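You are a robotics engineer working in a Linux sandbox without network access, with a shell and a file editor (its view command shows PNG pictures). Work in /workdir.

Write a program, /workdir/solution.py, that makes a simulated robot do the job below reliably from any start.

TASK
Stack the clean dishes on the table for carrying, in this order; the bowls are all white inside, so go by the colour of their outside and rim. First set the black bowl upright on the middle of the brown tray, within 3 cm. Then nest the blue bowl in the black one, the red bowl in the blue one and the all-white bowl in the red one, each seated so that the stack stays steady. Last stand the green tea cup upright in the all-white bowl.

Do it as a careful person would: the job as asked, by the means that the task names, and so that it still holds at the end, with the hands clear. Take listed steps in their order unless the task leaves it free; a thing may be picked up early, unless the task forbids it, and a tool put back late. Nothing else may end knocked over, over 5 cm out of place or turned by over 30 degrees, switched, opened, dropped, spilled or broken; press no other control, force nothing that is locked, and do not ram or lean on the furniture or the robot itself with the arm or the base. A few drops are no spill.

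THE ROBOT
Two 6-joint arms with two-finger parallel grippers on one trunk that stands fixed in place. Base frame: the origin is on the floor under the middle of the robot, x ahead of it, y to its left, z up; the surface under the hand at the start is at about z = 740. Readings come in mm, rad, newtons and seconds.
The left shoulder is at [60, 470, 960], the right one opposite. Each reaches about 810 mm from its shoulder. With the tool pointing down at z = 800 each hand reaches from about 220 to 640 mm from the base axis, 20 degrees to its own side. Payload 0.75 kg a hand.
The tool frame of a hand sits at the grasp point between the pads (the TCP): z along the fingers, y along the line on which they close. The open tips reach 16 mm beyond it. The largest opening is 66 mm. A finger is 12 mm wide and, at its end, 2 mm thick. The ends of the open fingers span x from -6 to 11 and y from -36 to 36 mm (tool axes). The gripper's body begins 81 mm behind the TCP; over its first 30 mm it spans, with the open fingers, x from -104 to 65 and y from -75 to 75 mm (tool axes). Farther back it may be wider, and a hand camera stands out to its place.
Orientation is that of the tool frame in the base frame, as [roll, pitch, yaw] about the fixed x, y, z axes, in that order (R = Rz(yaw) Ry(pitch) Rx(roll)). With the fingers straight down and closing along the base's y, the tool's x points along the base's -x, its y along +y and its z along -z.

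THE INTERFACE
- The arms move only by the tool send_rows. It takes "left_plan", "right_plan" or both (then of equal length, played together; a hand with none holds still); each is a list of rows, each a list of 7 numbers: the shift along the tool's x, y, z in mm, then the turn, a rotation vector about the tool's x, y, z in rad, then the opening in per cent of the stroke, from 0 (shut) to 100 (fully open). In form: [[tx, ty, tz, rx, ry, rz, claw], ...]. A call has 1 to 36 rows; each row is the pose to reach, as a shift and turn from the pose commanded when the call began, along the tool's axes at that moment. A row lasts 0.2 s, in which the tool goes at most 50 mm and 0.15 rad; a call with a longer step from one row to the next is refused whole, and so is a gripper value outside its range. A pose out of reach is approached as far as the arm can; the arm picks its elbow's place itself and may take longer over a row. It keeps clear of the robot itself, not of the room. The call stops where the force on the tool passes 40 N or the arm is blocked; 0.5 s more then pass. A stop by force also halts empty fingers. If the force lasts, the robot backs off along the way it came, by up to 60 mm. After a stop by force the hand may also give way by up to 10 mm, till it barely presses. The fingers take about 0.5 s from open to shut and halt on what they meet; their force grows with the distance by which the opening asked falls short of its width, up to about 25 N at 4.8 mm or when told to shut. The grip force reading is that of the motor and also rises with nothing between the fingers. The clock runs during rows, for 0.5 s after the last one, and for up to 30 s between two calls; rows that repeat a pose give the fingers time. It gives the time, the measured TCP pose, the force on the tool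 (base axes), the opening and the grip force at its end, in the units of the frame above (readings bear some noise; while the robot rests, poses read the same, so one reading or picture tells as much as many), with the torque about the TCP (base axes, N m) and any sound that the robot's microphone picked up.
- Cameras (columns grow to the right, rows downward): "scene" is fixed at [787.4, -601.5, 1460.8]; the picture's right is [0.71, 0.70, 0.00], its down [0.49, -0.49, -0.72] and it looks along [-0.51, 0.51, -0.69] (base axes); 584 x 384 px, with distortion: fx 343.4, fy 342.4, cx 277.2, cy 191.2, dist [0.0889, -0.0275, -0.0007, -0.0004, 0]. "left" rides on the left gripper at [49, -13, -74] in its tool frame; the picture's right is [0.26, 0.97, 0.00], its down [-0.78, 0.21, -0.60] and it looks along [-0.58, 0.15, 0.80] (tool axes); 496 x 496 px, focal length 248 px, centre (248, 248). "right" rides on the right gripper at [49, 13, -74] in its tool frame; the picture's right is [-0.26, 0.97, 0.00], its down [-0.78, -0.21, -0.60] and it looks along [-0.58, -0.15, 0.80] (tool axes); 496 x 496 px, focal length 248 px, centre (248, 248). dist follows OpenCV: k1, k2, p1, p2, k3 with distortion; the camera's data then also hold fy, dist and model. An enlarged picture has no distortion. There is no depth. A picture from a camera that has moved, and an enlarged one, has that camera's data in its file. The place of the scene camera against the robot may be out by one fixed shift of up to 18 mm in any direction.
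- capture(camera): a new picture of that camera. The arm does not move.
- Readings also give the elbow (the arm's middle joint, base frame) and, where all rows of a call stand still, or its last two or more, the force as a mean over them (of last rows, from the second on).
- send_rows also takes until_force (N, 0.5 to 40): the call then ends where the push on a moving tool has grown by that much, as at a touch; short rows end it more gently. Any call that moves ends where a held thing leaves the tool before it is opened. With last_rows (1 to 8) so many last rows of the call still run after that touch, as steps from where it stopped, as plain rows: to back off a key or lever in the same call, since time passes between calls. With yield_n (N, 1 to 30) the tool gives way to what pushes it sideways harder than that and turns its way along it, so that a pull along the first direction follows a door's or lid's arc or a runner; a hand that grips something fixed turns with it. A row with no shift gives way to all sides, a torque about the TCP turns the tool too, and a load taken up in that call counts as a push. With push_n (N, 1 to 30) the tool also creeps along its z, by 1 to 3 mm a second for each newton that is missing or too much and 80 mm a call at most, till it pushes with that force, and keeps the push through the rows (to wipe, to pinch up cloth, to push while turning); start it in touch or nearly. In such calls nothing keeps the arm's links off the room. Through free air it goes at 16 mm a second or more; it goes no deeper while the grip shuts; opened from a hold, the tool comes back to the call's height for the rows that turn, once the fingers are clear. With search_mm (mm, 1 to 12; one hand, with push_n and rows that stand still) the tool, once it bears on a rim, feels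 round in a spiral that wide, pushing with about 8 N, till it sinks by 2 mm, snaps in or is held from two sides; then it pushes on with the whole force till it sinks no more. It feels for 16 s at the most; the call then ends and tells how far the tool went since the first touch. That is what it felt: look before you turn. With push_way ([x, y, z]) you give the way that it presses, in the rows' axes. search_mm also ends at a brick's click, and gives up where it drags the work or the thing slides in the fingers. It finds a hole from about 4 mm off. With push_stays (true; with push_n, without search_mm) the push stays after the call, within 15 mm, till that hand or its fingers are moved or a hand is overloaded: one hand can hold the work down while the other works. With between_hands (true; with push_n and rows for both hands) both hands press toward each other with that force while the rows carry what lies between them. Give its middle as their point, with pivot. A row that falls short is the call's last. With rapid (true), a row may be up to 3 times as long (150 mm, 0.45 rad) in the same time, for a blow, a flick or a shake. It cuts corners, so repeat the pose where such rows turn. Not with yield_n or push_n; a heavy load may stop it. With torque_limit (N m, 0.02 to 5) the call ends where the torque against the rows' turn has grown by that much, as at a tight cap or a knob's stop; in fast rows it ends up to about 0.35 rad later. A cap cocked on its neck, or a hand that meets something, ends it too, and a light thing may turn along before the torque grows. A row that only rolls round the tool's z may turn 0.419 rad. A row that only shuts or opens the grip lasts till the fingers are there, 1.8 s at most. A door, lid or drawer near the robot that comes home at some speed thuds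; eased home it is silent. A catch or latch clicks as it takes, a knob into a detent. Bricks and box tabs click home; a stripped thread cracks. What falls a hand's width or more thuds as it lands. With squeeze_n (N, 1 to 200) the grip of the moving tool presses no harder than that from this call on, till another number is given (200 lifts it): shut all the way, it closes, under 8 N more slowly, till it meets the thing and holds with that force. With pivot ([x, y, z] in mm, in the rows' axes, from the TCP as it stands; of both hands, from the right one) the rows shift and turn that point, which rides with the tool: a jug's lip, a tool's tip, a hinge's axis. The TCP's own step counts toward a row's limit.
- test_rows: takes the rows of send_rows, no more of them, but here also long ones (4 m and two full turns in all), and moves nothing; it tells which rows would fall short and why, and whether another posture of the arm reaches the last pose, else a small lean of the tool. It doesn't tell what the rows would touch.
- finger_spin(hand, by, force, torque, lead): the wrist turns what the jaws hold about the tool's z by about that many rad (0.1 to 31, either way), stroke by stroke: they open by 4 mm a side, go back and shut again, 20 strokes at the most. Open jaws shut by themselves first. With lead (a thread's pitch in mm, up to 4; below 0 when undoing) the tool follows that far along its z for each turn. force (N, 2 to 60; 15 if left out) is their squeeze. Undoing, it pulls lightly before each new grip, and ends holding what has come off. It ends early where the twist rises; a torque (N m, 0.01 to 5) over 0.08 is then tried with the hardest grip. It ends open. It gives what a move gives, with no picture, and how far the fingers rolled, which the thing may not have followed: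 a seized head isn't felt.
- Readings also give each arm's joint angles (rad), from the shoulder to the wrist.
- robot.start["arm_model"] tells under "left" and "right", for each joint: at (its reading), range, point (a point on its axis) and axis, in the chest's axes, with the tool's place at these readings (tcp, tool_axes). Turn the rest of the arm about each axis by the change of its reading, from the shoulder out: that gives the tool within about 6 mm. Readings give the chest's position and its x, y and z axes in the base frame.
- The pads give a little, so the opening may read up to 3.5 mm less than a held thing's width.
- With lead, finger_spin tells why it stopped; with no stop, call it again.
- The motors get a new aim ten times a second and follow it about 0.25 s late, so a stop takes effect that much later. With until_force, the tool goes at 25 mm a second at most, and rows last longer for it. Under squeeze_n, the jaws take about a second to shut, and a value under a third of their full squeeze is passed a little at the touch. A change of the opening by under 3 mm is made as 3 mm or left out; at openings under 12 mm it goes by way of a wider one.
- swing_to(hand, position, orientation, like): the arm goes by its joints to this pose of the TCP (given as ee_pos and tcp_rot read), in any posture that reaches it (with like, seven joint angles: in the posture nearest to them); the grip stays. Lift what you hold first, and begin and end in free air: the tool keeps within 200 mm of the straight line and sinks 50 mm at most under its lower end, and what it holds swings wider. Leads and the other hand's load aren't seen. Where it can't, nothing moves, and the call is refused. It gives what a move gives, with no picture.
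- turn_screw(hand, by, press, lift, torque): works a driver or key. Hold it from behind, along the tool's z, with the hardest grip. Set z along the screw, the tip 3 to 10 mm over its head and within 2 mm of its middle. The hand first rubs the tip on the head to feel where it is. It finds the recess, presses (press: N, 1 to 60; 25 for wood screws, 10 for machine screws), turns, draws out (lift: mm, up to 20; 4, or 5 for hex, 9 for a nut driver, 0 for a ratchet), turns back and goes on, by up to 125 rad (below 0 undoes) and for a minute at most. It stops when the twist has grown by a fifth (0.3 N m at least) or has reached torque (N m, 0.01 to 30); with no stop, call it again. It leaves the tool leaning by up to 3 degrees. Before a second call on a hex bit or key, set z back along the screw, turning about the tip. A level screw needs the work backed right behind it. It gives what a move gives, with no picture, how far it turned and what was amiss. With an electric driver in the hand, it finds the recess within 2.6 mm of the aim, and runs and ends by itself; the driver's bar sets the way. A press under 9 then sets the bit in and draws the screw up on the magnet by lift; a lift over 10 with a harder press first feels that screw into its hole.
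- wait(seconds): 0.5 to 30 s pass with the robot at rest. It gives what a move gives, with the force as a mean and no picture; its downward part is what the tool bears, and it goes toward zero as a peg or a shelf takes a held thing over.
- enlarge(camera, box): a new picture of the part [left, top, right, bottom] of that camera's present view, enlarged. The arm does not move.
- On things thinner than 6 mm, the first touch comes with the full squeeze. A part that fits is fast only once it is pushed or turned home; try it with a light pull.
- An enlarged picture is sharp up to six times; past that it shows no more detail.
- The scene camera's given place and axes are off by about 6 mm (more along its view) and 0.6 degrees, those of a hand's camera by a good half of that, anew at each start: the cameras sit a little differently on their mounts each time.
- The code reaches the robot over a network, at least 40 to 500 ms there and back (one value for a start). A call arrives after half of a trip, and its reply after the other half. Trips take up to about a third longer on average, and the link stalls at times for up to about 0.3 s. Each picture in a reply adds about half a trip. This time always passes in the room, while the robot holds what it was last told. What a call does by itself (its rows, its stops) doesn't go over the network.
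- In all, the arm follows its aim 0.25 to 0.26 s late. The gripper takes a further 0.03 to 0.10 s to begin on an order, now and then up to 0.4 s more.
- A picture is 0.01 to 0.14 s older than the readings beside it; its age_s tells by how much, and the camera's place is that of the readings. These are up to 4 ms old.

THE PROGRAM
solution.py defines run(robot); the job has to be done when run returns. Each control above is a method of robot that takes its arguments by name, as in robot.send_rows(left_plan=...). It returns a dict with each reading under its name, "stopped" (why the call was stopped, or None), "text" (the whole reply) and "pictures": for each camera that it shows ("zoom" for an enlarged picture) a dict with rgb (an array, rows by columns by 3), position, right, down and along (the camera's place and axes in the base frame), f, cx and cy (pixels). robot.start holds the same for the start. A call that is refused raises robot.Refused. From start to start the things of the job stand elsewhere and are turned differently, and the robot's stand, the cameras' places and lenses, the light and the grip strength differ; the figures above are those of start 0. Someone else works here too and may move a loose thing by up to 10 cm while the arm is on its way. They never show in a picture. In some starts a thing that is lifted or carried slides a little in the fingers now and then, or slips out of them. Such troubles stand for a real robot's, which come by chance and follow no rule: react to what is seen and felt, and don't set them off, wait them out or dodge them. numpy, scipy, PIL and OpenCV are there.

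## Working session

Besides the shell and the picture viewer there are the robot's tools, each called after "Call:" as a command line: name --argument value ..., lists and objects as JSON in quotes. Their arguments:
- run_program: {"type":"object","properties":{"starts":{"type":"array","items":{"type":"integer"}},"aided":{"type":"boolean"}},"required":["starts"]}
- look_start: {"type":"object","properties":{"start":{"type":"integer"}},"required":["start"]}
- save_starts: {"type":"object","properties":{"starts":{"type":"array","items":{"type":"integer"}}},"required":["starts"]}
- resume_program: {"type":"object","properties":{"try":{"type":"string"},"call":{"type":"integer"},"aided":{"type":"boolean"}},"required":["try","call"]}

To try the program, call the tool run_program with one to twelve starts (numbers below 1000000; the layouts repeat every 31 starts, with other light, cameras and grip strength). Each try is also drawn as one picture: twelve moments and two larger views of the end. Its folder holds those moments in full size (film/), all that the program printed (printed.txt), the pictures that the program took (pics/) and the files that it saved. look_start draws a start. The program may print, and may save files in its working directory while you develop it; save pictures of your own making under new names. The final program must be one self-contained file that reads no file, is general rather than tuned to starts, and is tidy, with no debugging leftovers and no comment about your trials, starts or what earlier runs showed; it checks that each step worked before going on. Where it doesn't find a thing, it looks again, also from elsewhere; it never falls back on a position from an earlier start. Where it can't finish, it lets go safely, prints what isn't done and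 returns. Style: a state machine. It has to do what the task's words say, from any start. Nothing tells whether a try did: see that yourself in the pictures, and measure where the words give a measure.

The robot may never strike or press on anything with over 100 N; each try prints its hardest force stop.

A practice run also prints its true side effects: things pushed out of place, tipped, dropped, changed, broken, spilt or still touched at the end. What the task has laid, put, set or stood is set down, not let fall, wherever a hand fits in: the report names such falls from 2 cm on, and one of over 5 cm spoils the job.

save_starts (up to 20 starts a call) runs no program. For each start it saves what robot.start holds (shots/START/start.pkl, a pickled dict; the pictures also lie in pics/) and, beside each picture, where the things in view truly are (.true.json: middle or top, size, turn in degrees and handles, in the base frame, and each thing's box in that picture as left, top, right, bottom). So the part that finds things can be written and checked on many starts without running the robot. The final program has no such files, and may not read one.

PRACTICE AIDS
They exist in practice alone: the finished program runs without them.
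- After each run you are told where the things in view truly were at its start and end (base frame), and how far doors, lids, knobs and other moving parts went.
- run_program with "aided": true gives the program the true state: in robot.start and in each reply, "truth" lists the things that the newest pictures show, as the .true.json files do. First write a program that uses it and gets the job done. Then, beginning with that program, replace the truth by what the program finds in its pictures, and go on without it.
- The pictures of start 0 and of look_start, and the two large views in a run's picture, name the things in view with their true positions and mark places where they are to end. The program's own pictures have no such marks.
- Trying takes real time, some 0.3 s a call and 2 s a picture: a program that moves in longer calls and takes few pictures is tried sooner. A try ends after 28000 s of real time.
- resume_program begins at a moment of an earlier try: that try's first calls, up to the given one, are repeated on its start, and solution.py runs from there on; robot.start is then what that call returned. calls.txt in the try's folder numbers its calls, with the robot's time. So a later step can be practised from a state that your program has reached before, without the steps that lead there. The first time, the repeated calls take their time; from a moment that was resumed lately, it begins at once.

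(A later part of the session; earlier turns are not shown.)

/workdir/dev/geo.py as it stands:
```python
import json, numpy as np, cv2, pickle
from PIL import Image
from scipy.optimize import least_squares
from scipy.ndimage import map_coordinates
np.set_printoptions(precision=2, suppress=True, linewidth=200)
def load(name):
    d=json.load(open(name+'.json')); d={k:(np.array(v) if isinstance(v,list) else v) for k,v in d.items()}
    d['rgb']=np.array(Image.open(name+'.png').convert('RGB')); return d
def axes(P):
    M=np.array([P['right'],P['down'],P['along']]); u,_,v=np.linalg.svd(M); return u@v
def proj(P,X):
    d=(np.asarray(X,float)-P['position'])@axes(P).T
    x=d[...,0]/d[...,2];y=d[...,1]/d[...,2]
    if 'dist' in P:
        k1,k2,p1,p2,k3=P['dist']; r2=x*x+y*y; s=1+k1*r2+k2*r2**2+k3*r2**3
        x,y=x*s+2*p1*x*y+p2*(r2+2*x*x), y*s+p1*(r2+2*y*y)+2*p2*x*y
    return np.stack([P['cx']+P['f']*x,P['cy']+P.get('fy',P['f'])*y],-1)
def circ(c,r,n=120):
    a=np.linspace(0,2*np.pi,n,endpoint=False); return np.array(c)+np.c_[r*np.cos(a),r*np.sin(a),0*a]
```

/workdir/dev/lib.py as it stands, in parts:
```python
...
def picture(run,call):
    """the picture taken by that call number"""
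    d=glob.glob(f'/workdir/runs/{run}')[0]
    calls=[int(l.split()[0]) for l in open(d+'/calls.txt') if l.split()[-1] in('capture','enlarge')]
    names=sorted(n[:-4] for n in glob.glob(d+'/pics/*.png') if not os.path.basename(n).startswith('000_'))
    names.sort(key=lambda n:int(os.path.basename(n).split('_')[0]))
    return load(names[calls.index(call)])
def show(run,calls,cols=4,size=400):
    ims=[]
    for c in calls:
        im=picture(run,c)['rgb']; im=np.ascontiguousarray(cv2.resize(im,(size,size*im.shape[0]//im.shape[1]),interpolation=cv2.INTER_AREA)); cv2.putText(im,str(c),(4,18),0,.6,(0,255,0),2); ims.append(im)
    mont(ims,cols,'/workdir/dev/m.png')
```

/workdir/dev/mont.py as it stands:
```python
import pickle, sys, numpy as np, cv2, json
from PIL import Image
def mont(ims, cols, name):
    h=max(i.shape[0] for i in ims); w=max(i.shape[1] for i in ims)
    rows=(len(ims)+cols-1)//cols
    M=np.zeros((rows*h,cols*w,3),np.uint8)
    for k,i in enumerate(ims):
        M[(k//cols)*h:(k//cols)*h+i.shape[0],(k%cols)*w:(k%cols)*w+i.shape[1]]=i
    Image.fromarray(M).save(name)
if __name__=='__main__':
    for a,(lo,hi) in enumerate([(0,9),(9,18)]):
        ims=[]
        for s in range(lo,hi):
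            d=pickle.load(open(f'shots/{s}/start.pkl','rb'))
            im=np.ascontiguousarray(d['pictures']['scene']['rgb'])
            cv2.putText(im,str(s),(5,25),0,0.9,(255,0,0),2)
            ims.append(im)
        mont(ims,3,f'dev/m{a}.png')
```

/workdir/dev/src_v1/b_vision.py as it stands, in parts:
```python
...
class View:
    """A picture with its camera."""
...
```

```bash
cd /workdir; f(){ grep -v "find_dishes" runs/$1/trace.txt | cut -c1-190; }; f 014_start35 | sed -n 1,32p; echo ======; f 014_start44 | awk '/MISHAP/{c++} c>=3' | sed -n '1,14p'; echo ...; f 014_start44 | awk '/MISHAP/{c++} c>=4' | head -48
```

```text
offsets [array([-0.9,  2.3,  0.4]), array([ 2.4,  0.4, -0.6])]
SURVEY #0 t0
SEARCH #8 t10
   #10 lying black at [316. 357. 800.] ['[317. 357. 801.] n[  1.   1. 100.] s0.88'] 0.2s TRUE [315 346 771]t0y-174
CHOOSE #19 t34
    black left az 246/121 f1 p0.00 c0.7 tray [310.6  54.1 760. ] cans [] shift [ 0.   0.  -6.6]
REACH #19 t34
   #21 reach black [317. 349. 802.] d[-0. -8.  1.] n1.1 s0.92  TRUE [315 346 771]t0y-174
STRADDLE #21 t38
   #23 straddle black [317. 347. 801.] d[ 0. -2. -0.] n0.9 s0.74 togo [-2.9 -1.9 29.4] TRUE [315 346 771]t0y-174
   #25 straddle black [317. 347. 801.] d[ 0. -0. -0.] n0.9 s0.66 togo [-0.4 -0.2 -0.3] TRUE [315 346 771]t0y-174
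PINCH #25 t44
   F [-1.  -1.5  8.5] gap 3.2 z 804.0
LIFT #26 t47
   #28 feel_dish black [307. 350. 821.] d[-7.  1. -1.] n1.6 s0.65 gap 3.2 bite 11.9 [10.3 50.1 18.8] [  3.   16.3 -54.8] TRUE [306 349 790]t3y-167
CARRY #28 t49
   MISHAP side [0.2 0.8 0.6]
   SETBACK a move was stopped (practice mishap)
RECOVER #36 t70
SURVEY #36 t70
SEARCH #46 t74
   #48 lying black at [320. 357. 800.] [] 0.4s TRUE 
   #51 lying black at [320. 357. 800.] [] 2.0s TRUE 
   #54 lying black at [320. 357. 800.] [] 2.7s TRUE 
   #57 lying black at [320. 357. 800.] [] 2.6s TRUE 
   #60 lying black at [320. 357. 800.] [] 2.9s TRUE 
   #63 lying black at [320. 357. 800.] [] 2.7s TRUE 
   #66 lying black at [320. 357. 800.] [] 2.4s TRUE 
   #69 lying black at [320. 357. 800.] [] 2.9s TRUE 
   #73 lying black at [540. 110. 800.] [] 1.8s TRUE [576 104 778]t0y-89
   #76 lying black at [540. 110. 800.] [] 3.3s TRUE [576 104 778]t0y-89
   #79 lying black at [ 540. -110.  800.] [] 3.0s TRUE 
======
   MISHAP side [0.7 0.3 0.6]
   SETBACK a move was stopped (practice mishap)
RECOVER #201 t296
   SETBACK a move was stopped (out of reach)
RECOVER #202 t298
SURVEY #202 t298
   #211 stack_fault blue [323. -50. 820.] d[-0. -2.  1.] n0.2 s0.89  TRUE [309 -53 788]t0y67 [309 -53 775]t0y-77
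CHOOSE #211 t306
    red left az 198/117 f1 p0.00 c0.2 tray [315.1 -50.5 760. ] cans [] shift [ 0.   0.  -0.3]
WATCH #211 t306
   #214 find_stack blue [311. -67. 805.] d[-0. -0.  0.] n3.0 s0.88  TRUE [309 -53 788]t0y67 [309 -53 775]t0y-77
REACH #214 t311
   #216 reach red [451. 126. 806.] d[-1.  5.  5.] n4.4 s0.91  TRUE [439 122 771]t0y-159
STRADDLE #216 t315
...
   MISHAP drop [ 23.8 -45.3   0. ]
   SETBACK a move was stopped (practice mishap)
RECOVER #269 t386
SURVEY #271 t390
   #286 stack_fault red NONE  TRUE [316 -63 846]t46y-105 [305 -51 809]t1y116
SEARCH #286 t397
   #288 lying white at [322. -52. 857.] ['[315. -69. 856.] n[-49.  48.  73.] s0.61'] 1.7s TRUE [316 -63 846]t46y-105 [305 -51 809]t1y116
CHOOSE #288 t397
    white right az -63/-122 f1 p0.00 c0.3 tray [315.1 -50.5 760. ] cans [] shift [ 0.   0.  -0.3]
WATCH #288 t397
REACH #288 t397
   #290 reach white NONE  TRUE [316 -63 846]t46y-105 [305 -51 809]t1y116
   SETBACK the all-white bowl isn't where it was seen
RECOVER #290 t408
SURVEY #290 t408
   #304 stack_fault red NONE  TRUE [316 -63 846]t46y-105 [305 -51 809]t1y116
SEARCH #304 t412
   #306 lying white at [322. -52. 857.] ['[316. -70. 856.] n[-48.  48.  73.] s0.62'] 1.3s TRUE [316 -63 846]t46y-105 [305 -51 809]t1y116
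CHOOSE #306 t412
    white right az -33/-122 f1 p0.00 c0.6 tray [315.1 -50.5 760. ] cans [] shift [ 0.   0.  -0.3]
WATCH #306 t412
REACH #306 t412
   #308 reach white [310. -51. 875.] d[-6. 19. 19.] n42.3 s0.49  TRUE [316 -63 846]t46y-105 [305 -51 809]t1y116
STRADDLE #308 t422
   #310 straddle white NONE  TRUE [316 -63 846]t46y-105 [305 -51 809]t1y116
   SETBACK the fingers don't get round the all-white bowl's rim
RECOVER #310 t425
   SETBACK a move was stopped (out of reach)
RECOVER #311 t427
SURVEY #311 t427
   #325 stack_fault red NONE  TRUE [316 -63 846]t46y-105 [305 -51 809]t1y116
SEARCH #325 t430
   #327 lying white at [322. -52. 857.] ['[315. -69. 856.] n[-49.  48.  73.] s0.62'] 1.3s TRUE [316 -63 846]t46y-105 [305 -51 809]t1y116
CHOOSE #327 t430
    white right az -62/-122 f-1 p0.00 c0.7 tray [315.1 -50.5 760. ] cans [] shift [ 0.   0.  -0.3]
WATCH #327 t430
REACH #327 t430
   #329 reach white NONE  TRUE [316 -63 846]t46y-105 [305 -51 809]t1y116
   SETBACK the all-white bowl isn't where it was seen
RECOVER #329 t443
SURVEY #329 t443
   #343 stack_fault red NONE  TRUE [316 -63 846]t46y-105 [305 -51 809]t1y116
SEARCH #343 t450
   #345 lying white at [322. -52. 857.] ['[316. -69. 856.] n[-49.  48.  73.] s0.61'] 1.2s TRUE [316 -63 846]t46y-105 [305 -51 809]t1y116
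CHOOSE #345 t450
    white right az -93/-122 f-1 p0.00 c0.8 tray [315.1 -50.5 760. ] cans [] shift [ 0.   0.  -0.3]
WATCH #345 t450
REACH #345 t450
```

View /workdir/runs/014_start44/film.png

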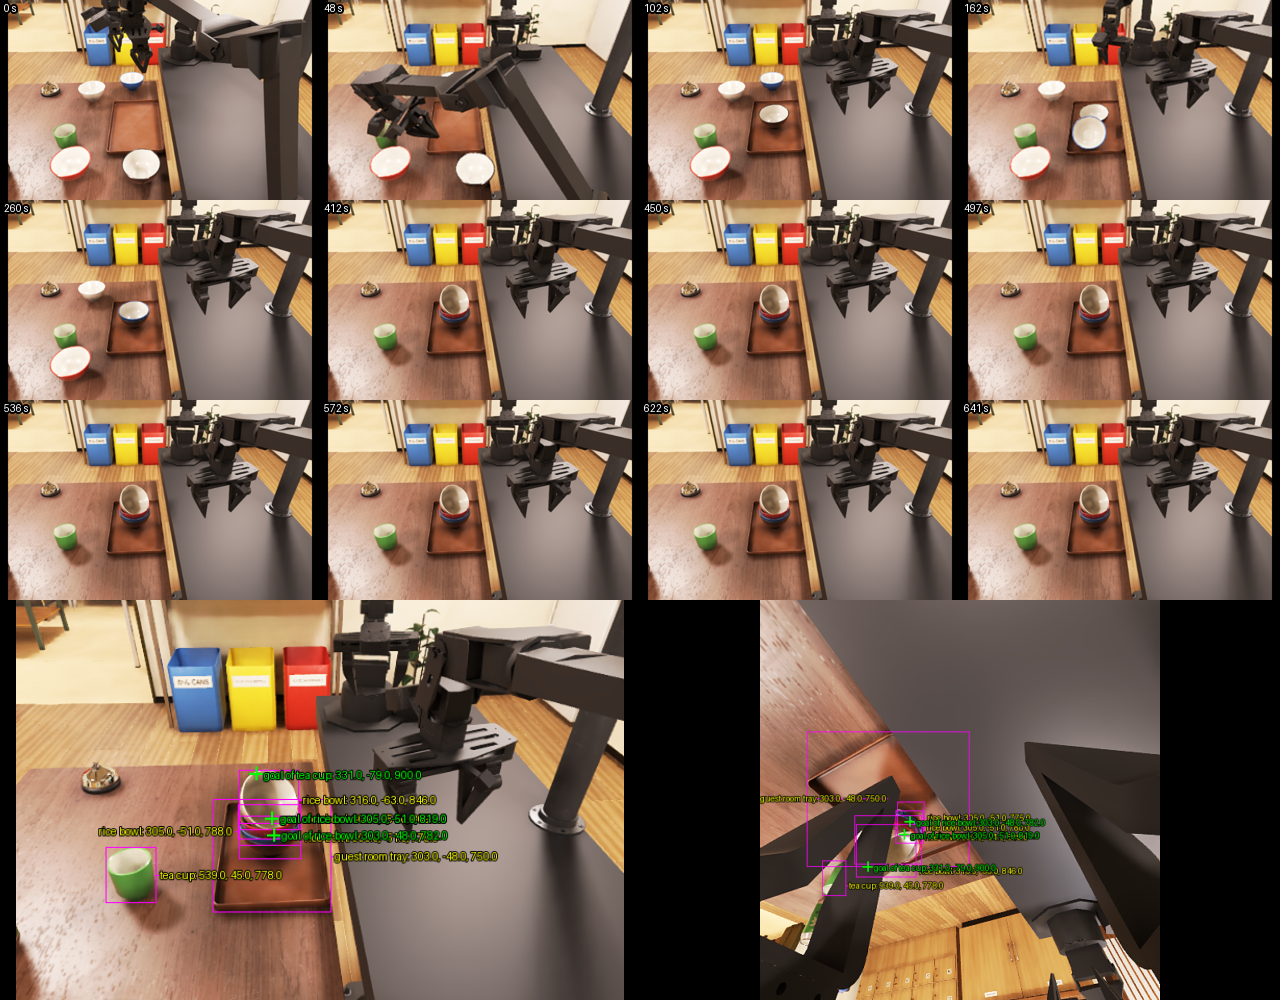

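```bash
cd /workdir/dev && python3 -c "
from lib import *
show('014_start44',[288,290,308,310,329,347,365,401],4,380); 
a=np.array(Image.open('m.png')); show('014_start33',[293,295,318,341],4,380); b=np.array(Image.open('m.png')); Image.fromarray(np.vstack([a,b])).save('m.png')"; f(){ grep -v "find_dishes" ../runs/$1/trace.txt | cut -c1-170; }; f 014_start33 | awk '/MISHAP/{c++} c>=4' | grep -v "^[A-Z_]* #" | head -64
```

```text
   MISHAP drop [50.6 -4.   0. ]
   SETBACK a move was stopped (practice mishap)
   #284 stack_fault red NONE  TRUE [375 -50 849]t41y169 [358 -54 811]t5y-64
   #286 lying white at [368. -55. 857.] [] 1.6s TRUE [375 -50 849]t41y169 [358 -54 811]t5y-64
   #289 lying white at [368. -55. 857.] [] 2.5s TRUE [375 -50 849]t41y169 [358 -54 811]t5y-64
   #292 lying white at [368. -55. 857.] ['[364. -56. 869.] n[-57. -20.  80.] s0.81'] 0.2s TRUE [375 -50 849]t41y169 [358 -54 811]t5y-64
    white left az 60/120 f-1 p0.00 c0.8 tray [367.  -53.8 760. ] cans [] shift [0.  0.  6.7]
   #295 reach white NONE  TRUE [375 -50 849]t41y169 [358 -54 811]t5y-64
   SETBACK the all-white bowl isn't where it was seen
   #307 stack_fault red NONE  TRUE [375 -50 849]t41y169 [358 -54 811]t5y-64
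   #309 lying white at [368. -55. 857.] [] 1.3s TRUE [375 -50 849]t41y169 [358 -54 811]t5y-64
   #312 lying white at [368. -55. 857.] [] 2.3s TRUE [375 -50 849]t41y169 [358 -54 811]t5y-64
   #315 lying white at [368. -55. 857.] ['[364. -56. 870.] n[-57. -20.  80.] s0.81'] 0.2s TRUE [375 -50 849]t41y169 [358 -54 811]t5y-64
    white left az 60/120 f1 p0.00 c1.0 tray [367.  -53.8 760. ] cans [] shift [0.  0.  6.7]
   #318 reach white NONE  TRUE [375 -50 849]t41y169 [358 -54 811]t5y-64
   SETBACK the all-white bowl isn't where it was seen
   #330 stack_fault red NONE  TRUE [375 -50 849]t41y169 [358 -54 811]t5y-64
   #332 lying white at [368. -55. 857.] [] 1.8s TRUE [375 -50 849]t41y169 [358 -54 811]t5y-64
   #335 lying white at [368. -55. 857.] ['[367. -62. 871.] n[-61. -22.  77.] s0.57'] 2.8s TRUE [375 -50 849]t41y169 [358 -54 811]t5y-64
    white right az -7/-127 f1 p0.00 c0.9 tray [367.  -53.8 760. ] cans [] shift [0.  0.  6.7]
   #338 reach white [359. -72. 865.] d[ -7. -10.  -7.] n40.3 s0.77  TRUE [375 -50 849]t41y169 [358 -54 811]t5y-64
   #340 straddle white [359. -66. 865.] d[-0.  6.  1.] n40.6 s0.75 togo [-8.4  0.2 30.4] TRUE [375 -50 849]t41y169 [358 -54 811]t5y-64
   #342 straddle white [360. -65. 866.] d[1. 1. 1.] n40.4 s0.56 togo [-1.3 -3.7 -1.1] TRUE [375 -50 849]t41y169 [358 -54 811]t5y-64
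   #344 straddle white [360. -65. 866.] d[-0.  0. -0.] n40.4 s0.54 togo [-0.8 -2.4 -1. ] TRUE [375 -50 849]t41y169 [358 -54 811]t5y-64
   F [-9.1 -9.2  1.2] gap 4.6 z 905.2
   #347 feel_dish white [359. -67. 916.] d[-3. -5.  2.] n0.6 s0.34 gap 4.6 bite 10.3 [ 9.6 52.4 20.7] [  1.1  16.1 -55. ] TRUE [358 -58 886]t3y-179 [358 -54 811]t4y-62
   #349 feel_dish white [365. -54. 919.] d[-0.  0. -0.] n1.0 s0.25 gap 4.6 bite 10.4 [ 9.6 52.4 20.7] [  1.2  16.2 -54.9] TRUE [364 -51 895]t1y62 [358 -54 811]t4y-62
   #353 find_stack red [366. -44. 826.] d[ 0. -1. -2.] n4.6 s0.94  TRUE [358 -54 811]t4y-62 [359 -55 788]t0y-154
   #355 feel_dish white [361. -42. 932.] d[ 0. -0. -0.] n0.4 s0.23 gap 4.6 bite 9.9 [ 9.5 52.3 21. ] [  1.2  16.  -55. ] TRUE [360 -38 907]t2y62 [358 -54 811]t4y-62
   #357 sight white [363. -34. 924.] d[ 1. 16.  6.] n6.1 s0.80 above 79.7 aside [-4.4 17.5] tilt 4.0 F [ -7.1 -11.3  -2.8] TRUE [360 -38 908]t2y62 [358 -54 811]t4y-62
   #359 sight white [365. -51. 869.] d[ 1. -3. -0.] n4.6 s0.86 above 26.5 aside [-1.3 -4.3] tilt 0.2 F [0.6 4.1 5. ] TRUE [358 -59 854]t4y62 [358 -54 811]t4y-62
   #361 sight white [366. -46. 855.] d[-0. -0.  0.] n4.7 s0.85 above 12.5 aside [-0.7 -0.5] tilt 0.2 F [3.4 1.5 4.4] TRUE [358 -55 840]t4y61 [358 -54 811]t4y-62
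   #367 sight white [367. -45. 847.] d[-0. -1.  1.] n5.5 s0.85 above 4.7 aside [ 0.7 -0.2] tilt 1.4 F [ 3.8  5.1 -1.4] TRUE [360 -54 832]t3y62 [359 -53 811]t3y-62
   F [ 3.8  5.1 -1.4] gap 4.3 z 863.1
   #372 check white [367. -45. 848.] d[ 1. -0.  5.] n5.5 s0.93 above 4.9 aside [1.  0.1] tilt 1.4 F [ 3.3 11.3  2. ] TRUE [360 -54 832]t3y62 [359 -53 811]t3y-62
   #377 stack_fault white [369. -57. 862.] d[ 1. -1.  1.] n2.4 s0.79  TRUE [360 -54 832]t3y62 [359 -53 811]t3y-62
    green right az -88/-127 f-1 p0.50 c2.3 tray [367.  -53.8 760. ] cans [] shift [0.  0.  6.7]
   #380 find_stack white [370. -43. 847.] d[ 1. -2. -3.] n5.6 s0.93  TRUE [360 -54 832]t3y62 [359 -53 811]t3y-62
   #382 reach green [ 622. -126.  809.] d[-3. -6. -5.] n5.7 s0.98  TRUE [ 620 -117  778]t0y78
   #384 straddle green [ 622. -121.  809.] d[-0.  5. -0.] n3.9 s0.71 togo [ 2.  -6.5 30.3] TRUE [ 620 -117  778]t0y78
   #386 straddle green [ 622. -120.  810.] d[0. 1. 1.] n4.3 s0.76 togo [ 0.1  6.  -1.1] TRUE [ 620 -117  778]t0y78
   #388 straddle green [ 619. -123.  811.] d[-4. -3.  1.] n2.7 s0.75 togo [ 2.1 -1.3 -4.6] TRUE [ 618 -118  779]t3y78
   #390 straddle green [ 609. -125.  812.] d[-10.  -2.   1.] n9.8 s0.76 togo [  1.   -0.4 -13.8] TRUE [ 613 -120  781]t11y79
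   #392 straddle green [ 615. -124.  812.] d[6. 1. 0.] n7.4 s0.76 togo [5.7 2.7 4.4] TRUE [ 615 -119  780]t8y78
   #394 straddle green [ 624. -120.  810.] d[ 9.  4. -3.] n4.5 s0.72 togo [5.  0.1 9.4] TRUE [ 620 -117  778]t0y78
   #396 straddle green [ 636. -118.  810.] d[11.  2. -0.] n4.4 s0.71 togo [ 5.8 -0.5  8.2] TRUE [ 633 -115  778]t0y78
   SETBACK the fingers don't get round the green tea cup's rim
   #404 stack_fault white [368. -57. 861.] d[-1. -0. -0.] n2.6 s0.80  TRUE [360 -54 832]t3y62 [359 -53 811]t3y-62
    green right az -209/-127 f1 p0.50 c2.3 tray [367.  -53.8 760. ] cans [] shift [0.  0.  6.7]
   #407 find_stack white [369. -43. 848.] d[ 1. -2. -2.] n5.4 s0.89  TRUE [360 -54 832]t3y62 [359 -53 811]t3y-62
   #410 reach green [ 631. -115.  808.] d[-7.  3. -7.] n3.2 s0.99  TRUE [ 633 -115  778]t0y78
   #412 straddle green [ 633. -114.  809.] d[2. 1. 2.] n1.8 s0.82 togo [ 5.2 -1.  28.5] TRUE [ 633 -115  778]t0y78
   #414 straddle green [ 634. -114.  810.] d[1. 1. 1.] n1.5 s0.73 togo [ 1.  -0.7 -0.8] TRUE [ 633 -115  778]t0y78
   F [-17.6 -11.4   2.6] gap 7.3 z 805.7
   #417 feel_dish green [ 629. -117.  811.] d[-1. -3. -0.] n0.3 s0.66 gap 6.9 bite 16.8 [ 5.4 31.7 -0.5] [ 25.1   2.9 -51.4] TRUE [ 629 -117  779]t3y75
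   no mishap possible
   #419 feel_dish green [371. -45. 965.] d[ 0. -0.  0.] n1.2 s0.68 gap 6.9 bite 16.8 [ 5.4 31.7 -0.5] [ 24.2   2.8 -51.9] TRUE [371 -43 930]t1y157 [360 -54 832]t3y62
   #421 sight green [376. -39. 954.] d[ 6. 18.  3.] n4.0 s0.78 above 80.4 aside [ 7.5 14.1] tilt 3.1 F [11.2 10.8 -3.4] TRUE [371 -43 931]t0y157 [360 -54 832]t3y62
   #423 sight green [370. -51. 901.] d[ 1. -1. -1.] n5.0 s0.83 above 28.5 aside [ 0.6 -2.8] tilt 1.6 F [2.7 2.2 4.9] TRUE [362 -57 879]t2y157 [360 -54 832]t3y62
   #425 sight green [370. -46. 885.] d[-0. -0.  0.] n5.2 s0.81 above 11.7 aside [0.6 0.2] tilt 0.4 F [2.5 2.2 4.1] TRUE [360 -53 862]t3y157 [360 -54 832]t3y62
   #432 sight green [371. -46. 873.] d[-0. -0.  0.] n5.9 s0.83 above -0.1 aside [ 1.4 -0.5] tilt 0.5 F [ 5.2  4.9 -0.8] TRUE [361 -53 850]t4y157 [360 -53 832]t3y62
   F [ 5.2  4.9 -0.8] gap 6.6 z 881.0
   #437 check green [369. -45. 874.] d[0. 1. 1.] n6.1 s0.97 above 0.8 aside [0.2 0.7] tilt 0.9 F [ 3.3 11.5  4.7] TRUE [361 -53 850]t3y159 [360 -53 832]t3y62
   #441 stack_fault green [367. -56. 885.] d[-1.  1. -1.] n2.3 s0.99  TRUE [361 -53 850]t3y159 [360 -53 832]t3y62Traceback (most recent call last):
  File "<string>", line 4, in <module>
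    a=np.array(Image.open('m.png')); show('014_start33',[293,295,318,341],4,380); b=np.array(Image.open('m.png')); Image.fromarray(np.vstack([a,b])).save('m.png')
                                     ~~~~^^^^^^^^^^^^^^^^^^^^^^^^^^^^^^^^^^^^^^^
  File "/workdir/dev/lib.py", line 24, in show
    im=picture(run,c)['rgb']; im=np.ascontiguousarray(cv2.resize(im,(size,size*im.shape[0]//im.shape[1]),interpolation=cv2.INTER_AREA)); cv2.putText(im,str(c),(4,18),0,.6,(0,255,0),2); ims.append(im)
       ~~~~~~~^^^^^^^
  File "/workdir/dev/lib.py", line 20, in picture
    return load(names[calls.index(call)])
                      ~~~~~~~~~~~^^^^^^
ValueError: 293 is not in list
```

View /workdir/dev/m.png

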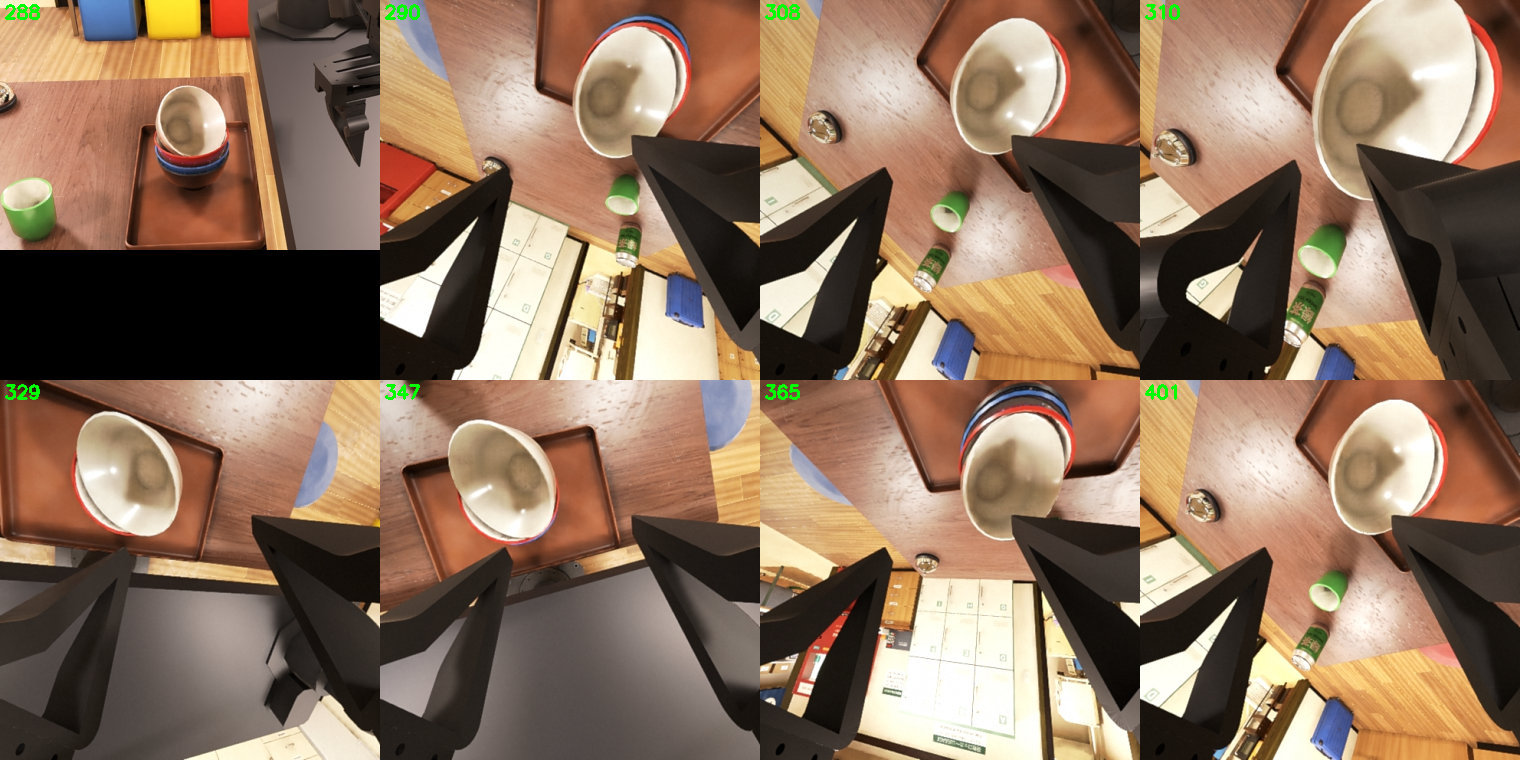

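```bash
cd /workdir/dev && cat > t18.py <<'E'
from lib import *
ims=[]
L=[('014_start44',288),('014_start44',290),('014_start44',310),('014_start44',329),('014_start33',286),('014_start33',289),('014_start33',295),('014_start33',318),('012_start8',135),('013_start2',108),('013_start11',25),('014_start35',54)]
for run,c in L:
    p=picture(run,c); v=View(p); rgb=gaussian_filter(v.rgb,(.8,.8,0)); r,g,b=np.moveaxis(rgb,2,0)+1
    warm=((g-b)-1.0*(r-g))/r   # yellower than 30 degrees of hue
    sat=(r-b)/r
    china=np.clip((warm+0.0)/0.05,0,1)*np.clip((0.45-sat)/0.08,0,1)*np.clip((g/v.white-0.3)/0.1,0,1)
    o=np.dstack([v.whiteness,china,china])*255
    S=lambda a:cv2.resize(a.astype(np.uint8),(250,250))
    ims.append(np.hstack([S(v.rgb),S(o)]))
mont(ims,3,'m.png')
E
python3 t18.py
```

```text
(no output)
```

View /workdir/dev/m.png

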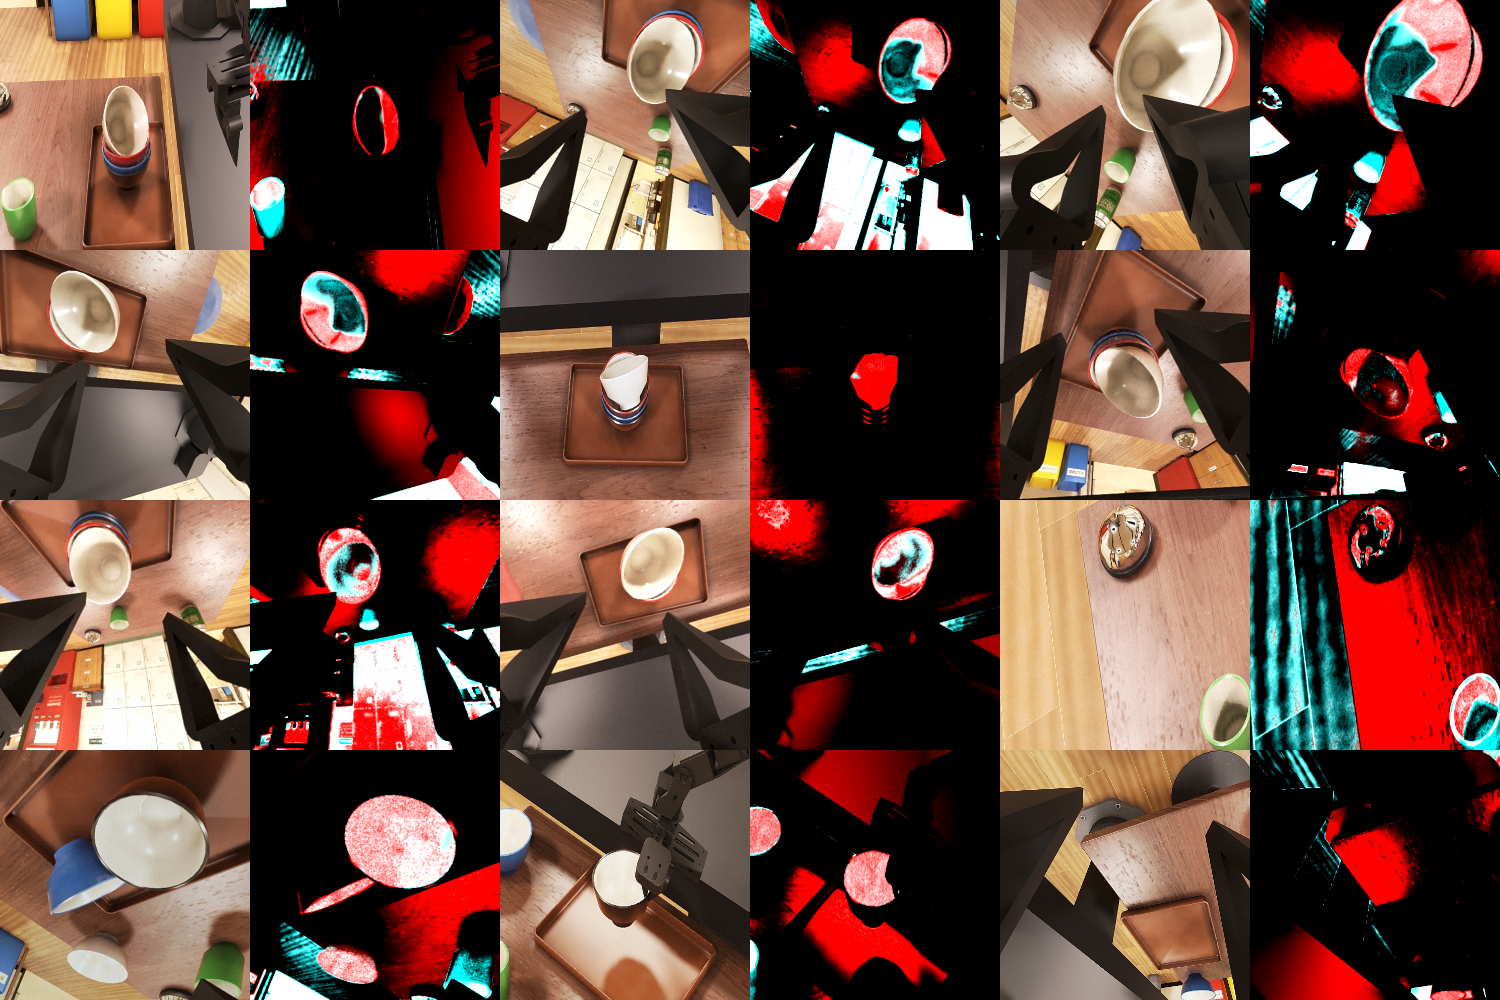

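```bash
cd /workdir; ls; ls src dev; wc -l src/*; cat dev/build.sh; cat dev/trace.py; cat dev/mishap.py; ls runs
```

```text
dev
pics
runs
shots
solution.py
src
start0
dev:
build.sh
colours.pkl
exp1.py
fing.py
fric.py
geo.py
kin.py
lib.py
m.png
m0.png
m1.png
m2.png
mishap.py
mont.py
old_side.py
prof.py
samples.pkl
src_v1
t1.py
t10.py
t11.py
t12.py
t13.py
t14.py
t15.py
t16.py
t17.py
t18.py
t2.py
t3.py
t4.py
t5.py
t6.py
t7.py
t8.py
t9.py
trace.py
trays.pkl
ts.npy

src:
a_head.py
b_vision.py
c_look.py
d_arm.py
e_grip.py
f_job.py
  172 src/a_head.py
  277 src/b_vision.py
  191 src/c_look.py
  232 src/d_arm.py
  214 src/e_grip.py
  449 src/f_job.py
 1535 total
cd /workdir; cat src/a_head.py src/b_vision.py src/c_look.py src/d_arm.py src/e_grip.py src/f_job.py "$@" > solution.py


np.set_printoptions(precision=1, suppress=True, linewidth=200)
def HOOK(job,log): pass
def run(robot):
    import time, sys
    L=open('trace.txt','w'); FL=open('forces.txt','w'); last={'n':0,'t':0,'truth':None}
    def log(*a): print(*a,file=L,flush=True)
    def deg(a): return round(float(np.degrees(a)),1)
    def brief(t): return f"{np.array(t['centre']).astype(int)}t{t['tilt']}y{t['yaw']:.0f}"
    class Tap:
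        start=robot.start; Refused=robot.Refused
        def __getattr__(s,n):
            def f(**k):
                last['n']+=1; r=getattr(robot,n)(**k); last['t']=r.get('t',last['t'])
                if r.get('truth'): last['truth']=r['truth']
                if r.get('stopped'): log('   !! stopped',last['n'],r['stopped'],'|',r['text'][:0].replace('\n',' / '))
                for key in r:
                    if 'sound' in key and r[key]: log('   !! sound',r[key])
                if n=='send_rows': last['F']={h:np.array(r[h+'_force']) for h in('left','right')}
                if n=='send_rows':
                    h=list(k)[0][:-5]; print(last['n'],h,*r[h+'_force'],*np.array(r[h+'_joint angles'])[JOINTS],r[h+'_finger_gap'],len(k[h+'_plan']),file=FL,flush=True)
                return r
            return f
    def true(p):
        if not last['truth']: return ''
        T=[t for t in last['truth'] if t['name'] in('rice bowl','tea cup') and apart(np.array(t['centre']),p)<80]
        return 'TRUE '+' '.join(brief(t) for t in sorted(T,key=lambda t:-t['centre'][2])[:2])
    g=globals()
    def traced(fr,view,dish,near,reach,*a,**k):
        r=fr(view,dish,near,reach,*a,**k); who=sys._getframe(2).f_code.co_name
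        if who=='find_dishes' and r is None: return r
        x=''
        if r is not None and who=='straddle': x='togo %s'%(job.arm.pose.inverse()@job.plan.take.pose(dish,r)).pos
        if r is not None and who=='feel_dish': h=r.through(job.arm.pose.inverse()); x='gap %.1f bite %.1f %s %s'%(job.arm.gap,float((h.centre-TIP)@h.normal),h.centre,h.normal*57.3)
        if r is not None and who in('sight','check'): a_,s_,t_=r.offset_from(job.goal); x='above %.1f aside %s tilt %.1f F %s'%(a_,s_[:2],deg(t_),last['F'][job.arm.name])
        log('   #%d %s %s'%(last['n'],who,dish.colour),'NONE' if r is None else '%s d%s n%.1f s%.2f'%(r.centre.round(),(r.centre-near.centre).round(),deg(angle_between(r.normal,UP)),r.seen),x,true((r or near).centre))
        return r
    for nm in('find_rim','follow_rim'): g[nm]=lambda *a,_f=g[nm],**k:traced(_f,*a,**k)
    lr=g['lying_rims']
    def lying(view,dish,point,reach):
        t0=time.time(); R=lr(view,dish,point,reach); log('   #%d lying %s at %s'%(last['n'],dish.colour,point.round()),['%s n%s s%.2f'%(r.centre.round(),(r.normal*100).round(),r.seen) for r in R],'%.1fs'%(time.time()-t0),true(R[0].centre if R else point)); return R
    g['lying_rims']=lying
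    job=Job(Tap()); HOOK(job,log); log('offsets',[a.camera_offset for a in job.arms])
    sb=job.setback
    def setback(reason,then): log('   SETBACK',reason); print('setback @%d %s: %s'%(last['n'],job.dish.colour if len(job.stack)<5 else '',reason[:150])); return sb(reason,then)
    job.setback=setback
    def wrap(name):
        f=getattr(job,name)
        def w():
            log('%s #%d t%.0f'%(name.upper(),last['n'],last['t'])); r=f()
            if name=='choose' and job.plan: p=job.plan; log('   ',job.dish.colour if len(job.stack)<5 else '',p.arm.name,'az %.0f/%.0f f%d p%.2f c%.1f'%(deg(p.take.azimuth),deg(p.leave.azimuth),p.take.facing,p.take.pitch,p.cost),'tray',job.tray.centre,'cans',[c.top for c in job.cans],'shift',job.scene.shift)
            if name in('set_down','pinch'): log('   F',last['F'][job.arm.name],'gap',job.arm.gap,'z',job.arm.pose.pos[2])
            return r
        setattr(job,name,w)
    for name in 'step_aside survey search choose watch reach straddle pinch lift carry aim lower set_down release check recover lay_aside let_go finish report'.split(): wrap(name)
    job.run()
    if last['truth']: log('END',[t['name'][-4:]+brief(t) for t in last['truth']])

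MODES={'black':'side','blue':'drop','red':'side','white':'drop','green':'side'}
def HOOK(job,log):
    rng=np.random.default_rng(); done=set(); carry=job.carry; aim=job.aim
    def side():
        arm,dish=job.arm,job.dish; own=job.in_hand()
        tilt=1.5 if dish.is_cup else 0.92
        c=own.centre+unit((np.array([480,job.tray.centre[1],0])-own.centre)*[1,1,0])*15
        for k in range(60):
            n=turn(tilt*heading(rng.uniform(0,7)))@UP
            low=Rim(at_height(c,TABLE_Z+(42 if dish.is_cup else 66)),n); P=[own.onto(r)@arm.pose for r in (Rim(low.centre+70*UP,unit(n+UP)),low.shifted(60*UP),low)]
            if strain(arm,[arm.pose]+P)<6 and clearance(P[-1],job.obstacles())>3: break
            if k>30: tilt*=.98
        else: log('   no mishap possible'); return False
        log('   MISHAP side',n)
        arm.move(arm.pose.shifted(45*UP))
        for p in P: arm.move(p)
        arm.set_fingers(GRIP_OPENING); job.draw_back(); arm.set_fingers(0); return True
    def c2():
        if MODES.get(job.dish.colour)=='side' and job.dish not in done:
            done.add(job.dish)
            if side(): raise Stopped('practice mishap')
        return carry()
    def a2():
        if MODES.get(job.dish.colour)=='drop' and job.dish not in done:
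            done.add(job.dish); d=heading(rng.uniform(0,7))*rng.uniform(25,95); log('   MISHAP drop',d)
            job.arm.move(job.arm.pose.shifted(d)); job.arm.set_fingers(GRIP_OPENING); job.arm.set_fingers(0); raise Stopped('practice mishap')
        return aim()
    job.carry=c2; job.aim=a2
002_start7
003_start7
004_start3
004_start7
005_start0
005_start1
005_start12
005_start13
005_start14
005_start15
005_start17
005_start2
005_start4
005_start5
005_start6
005_start8
006_start7
007_start7
008_start7
009_start7
010_start7
011_start0
011_start14
011_start3
011_start8
012_start0
012_start1
012_start19
012_start8
013_start10
013_start11
013_start12
013_start2
013_start4
013_start5
013_start6
013_start9
014_start33
014_start35
014_start38
014_start44
```

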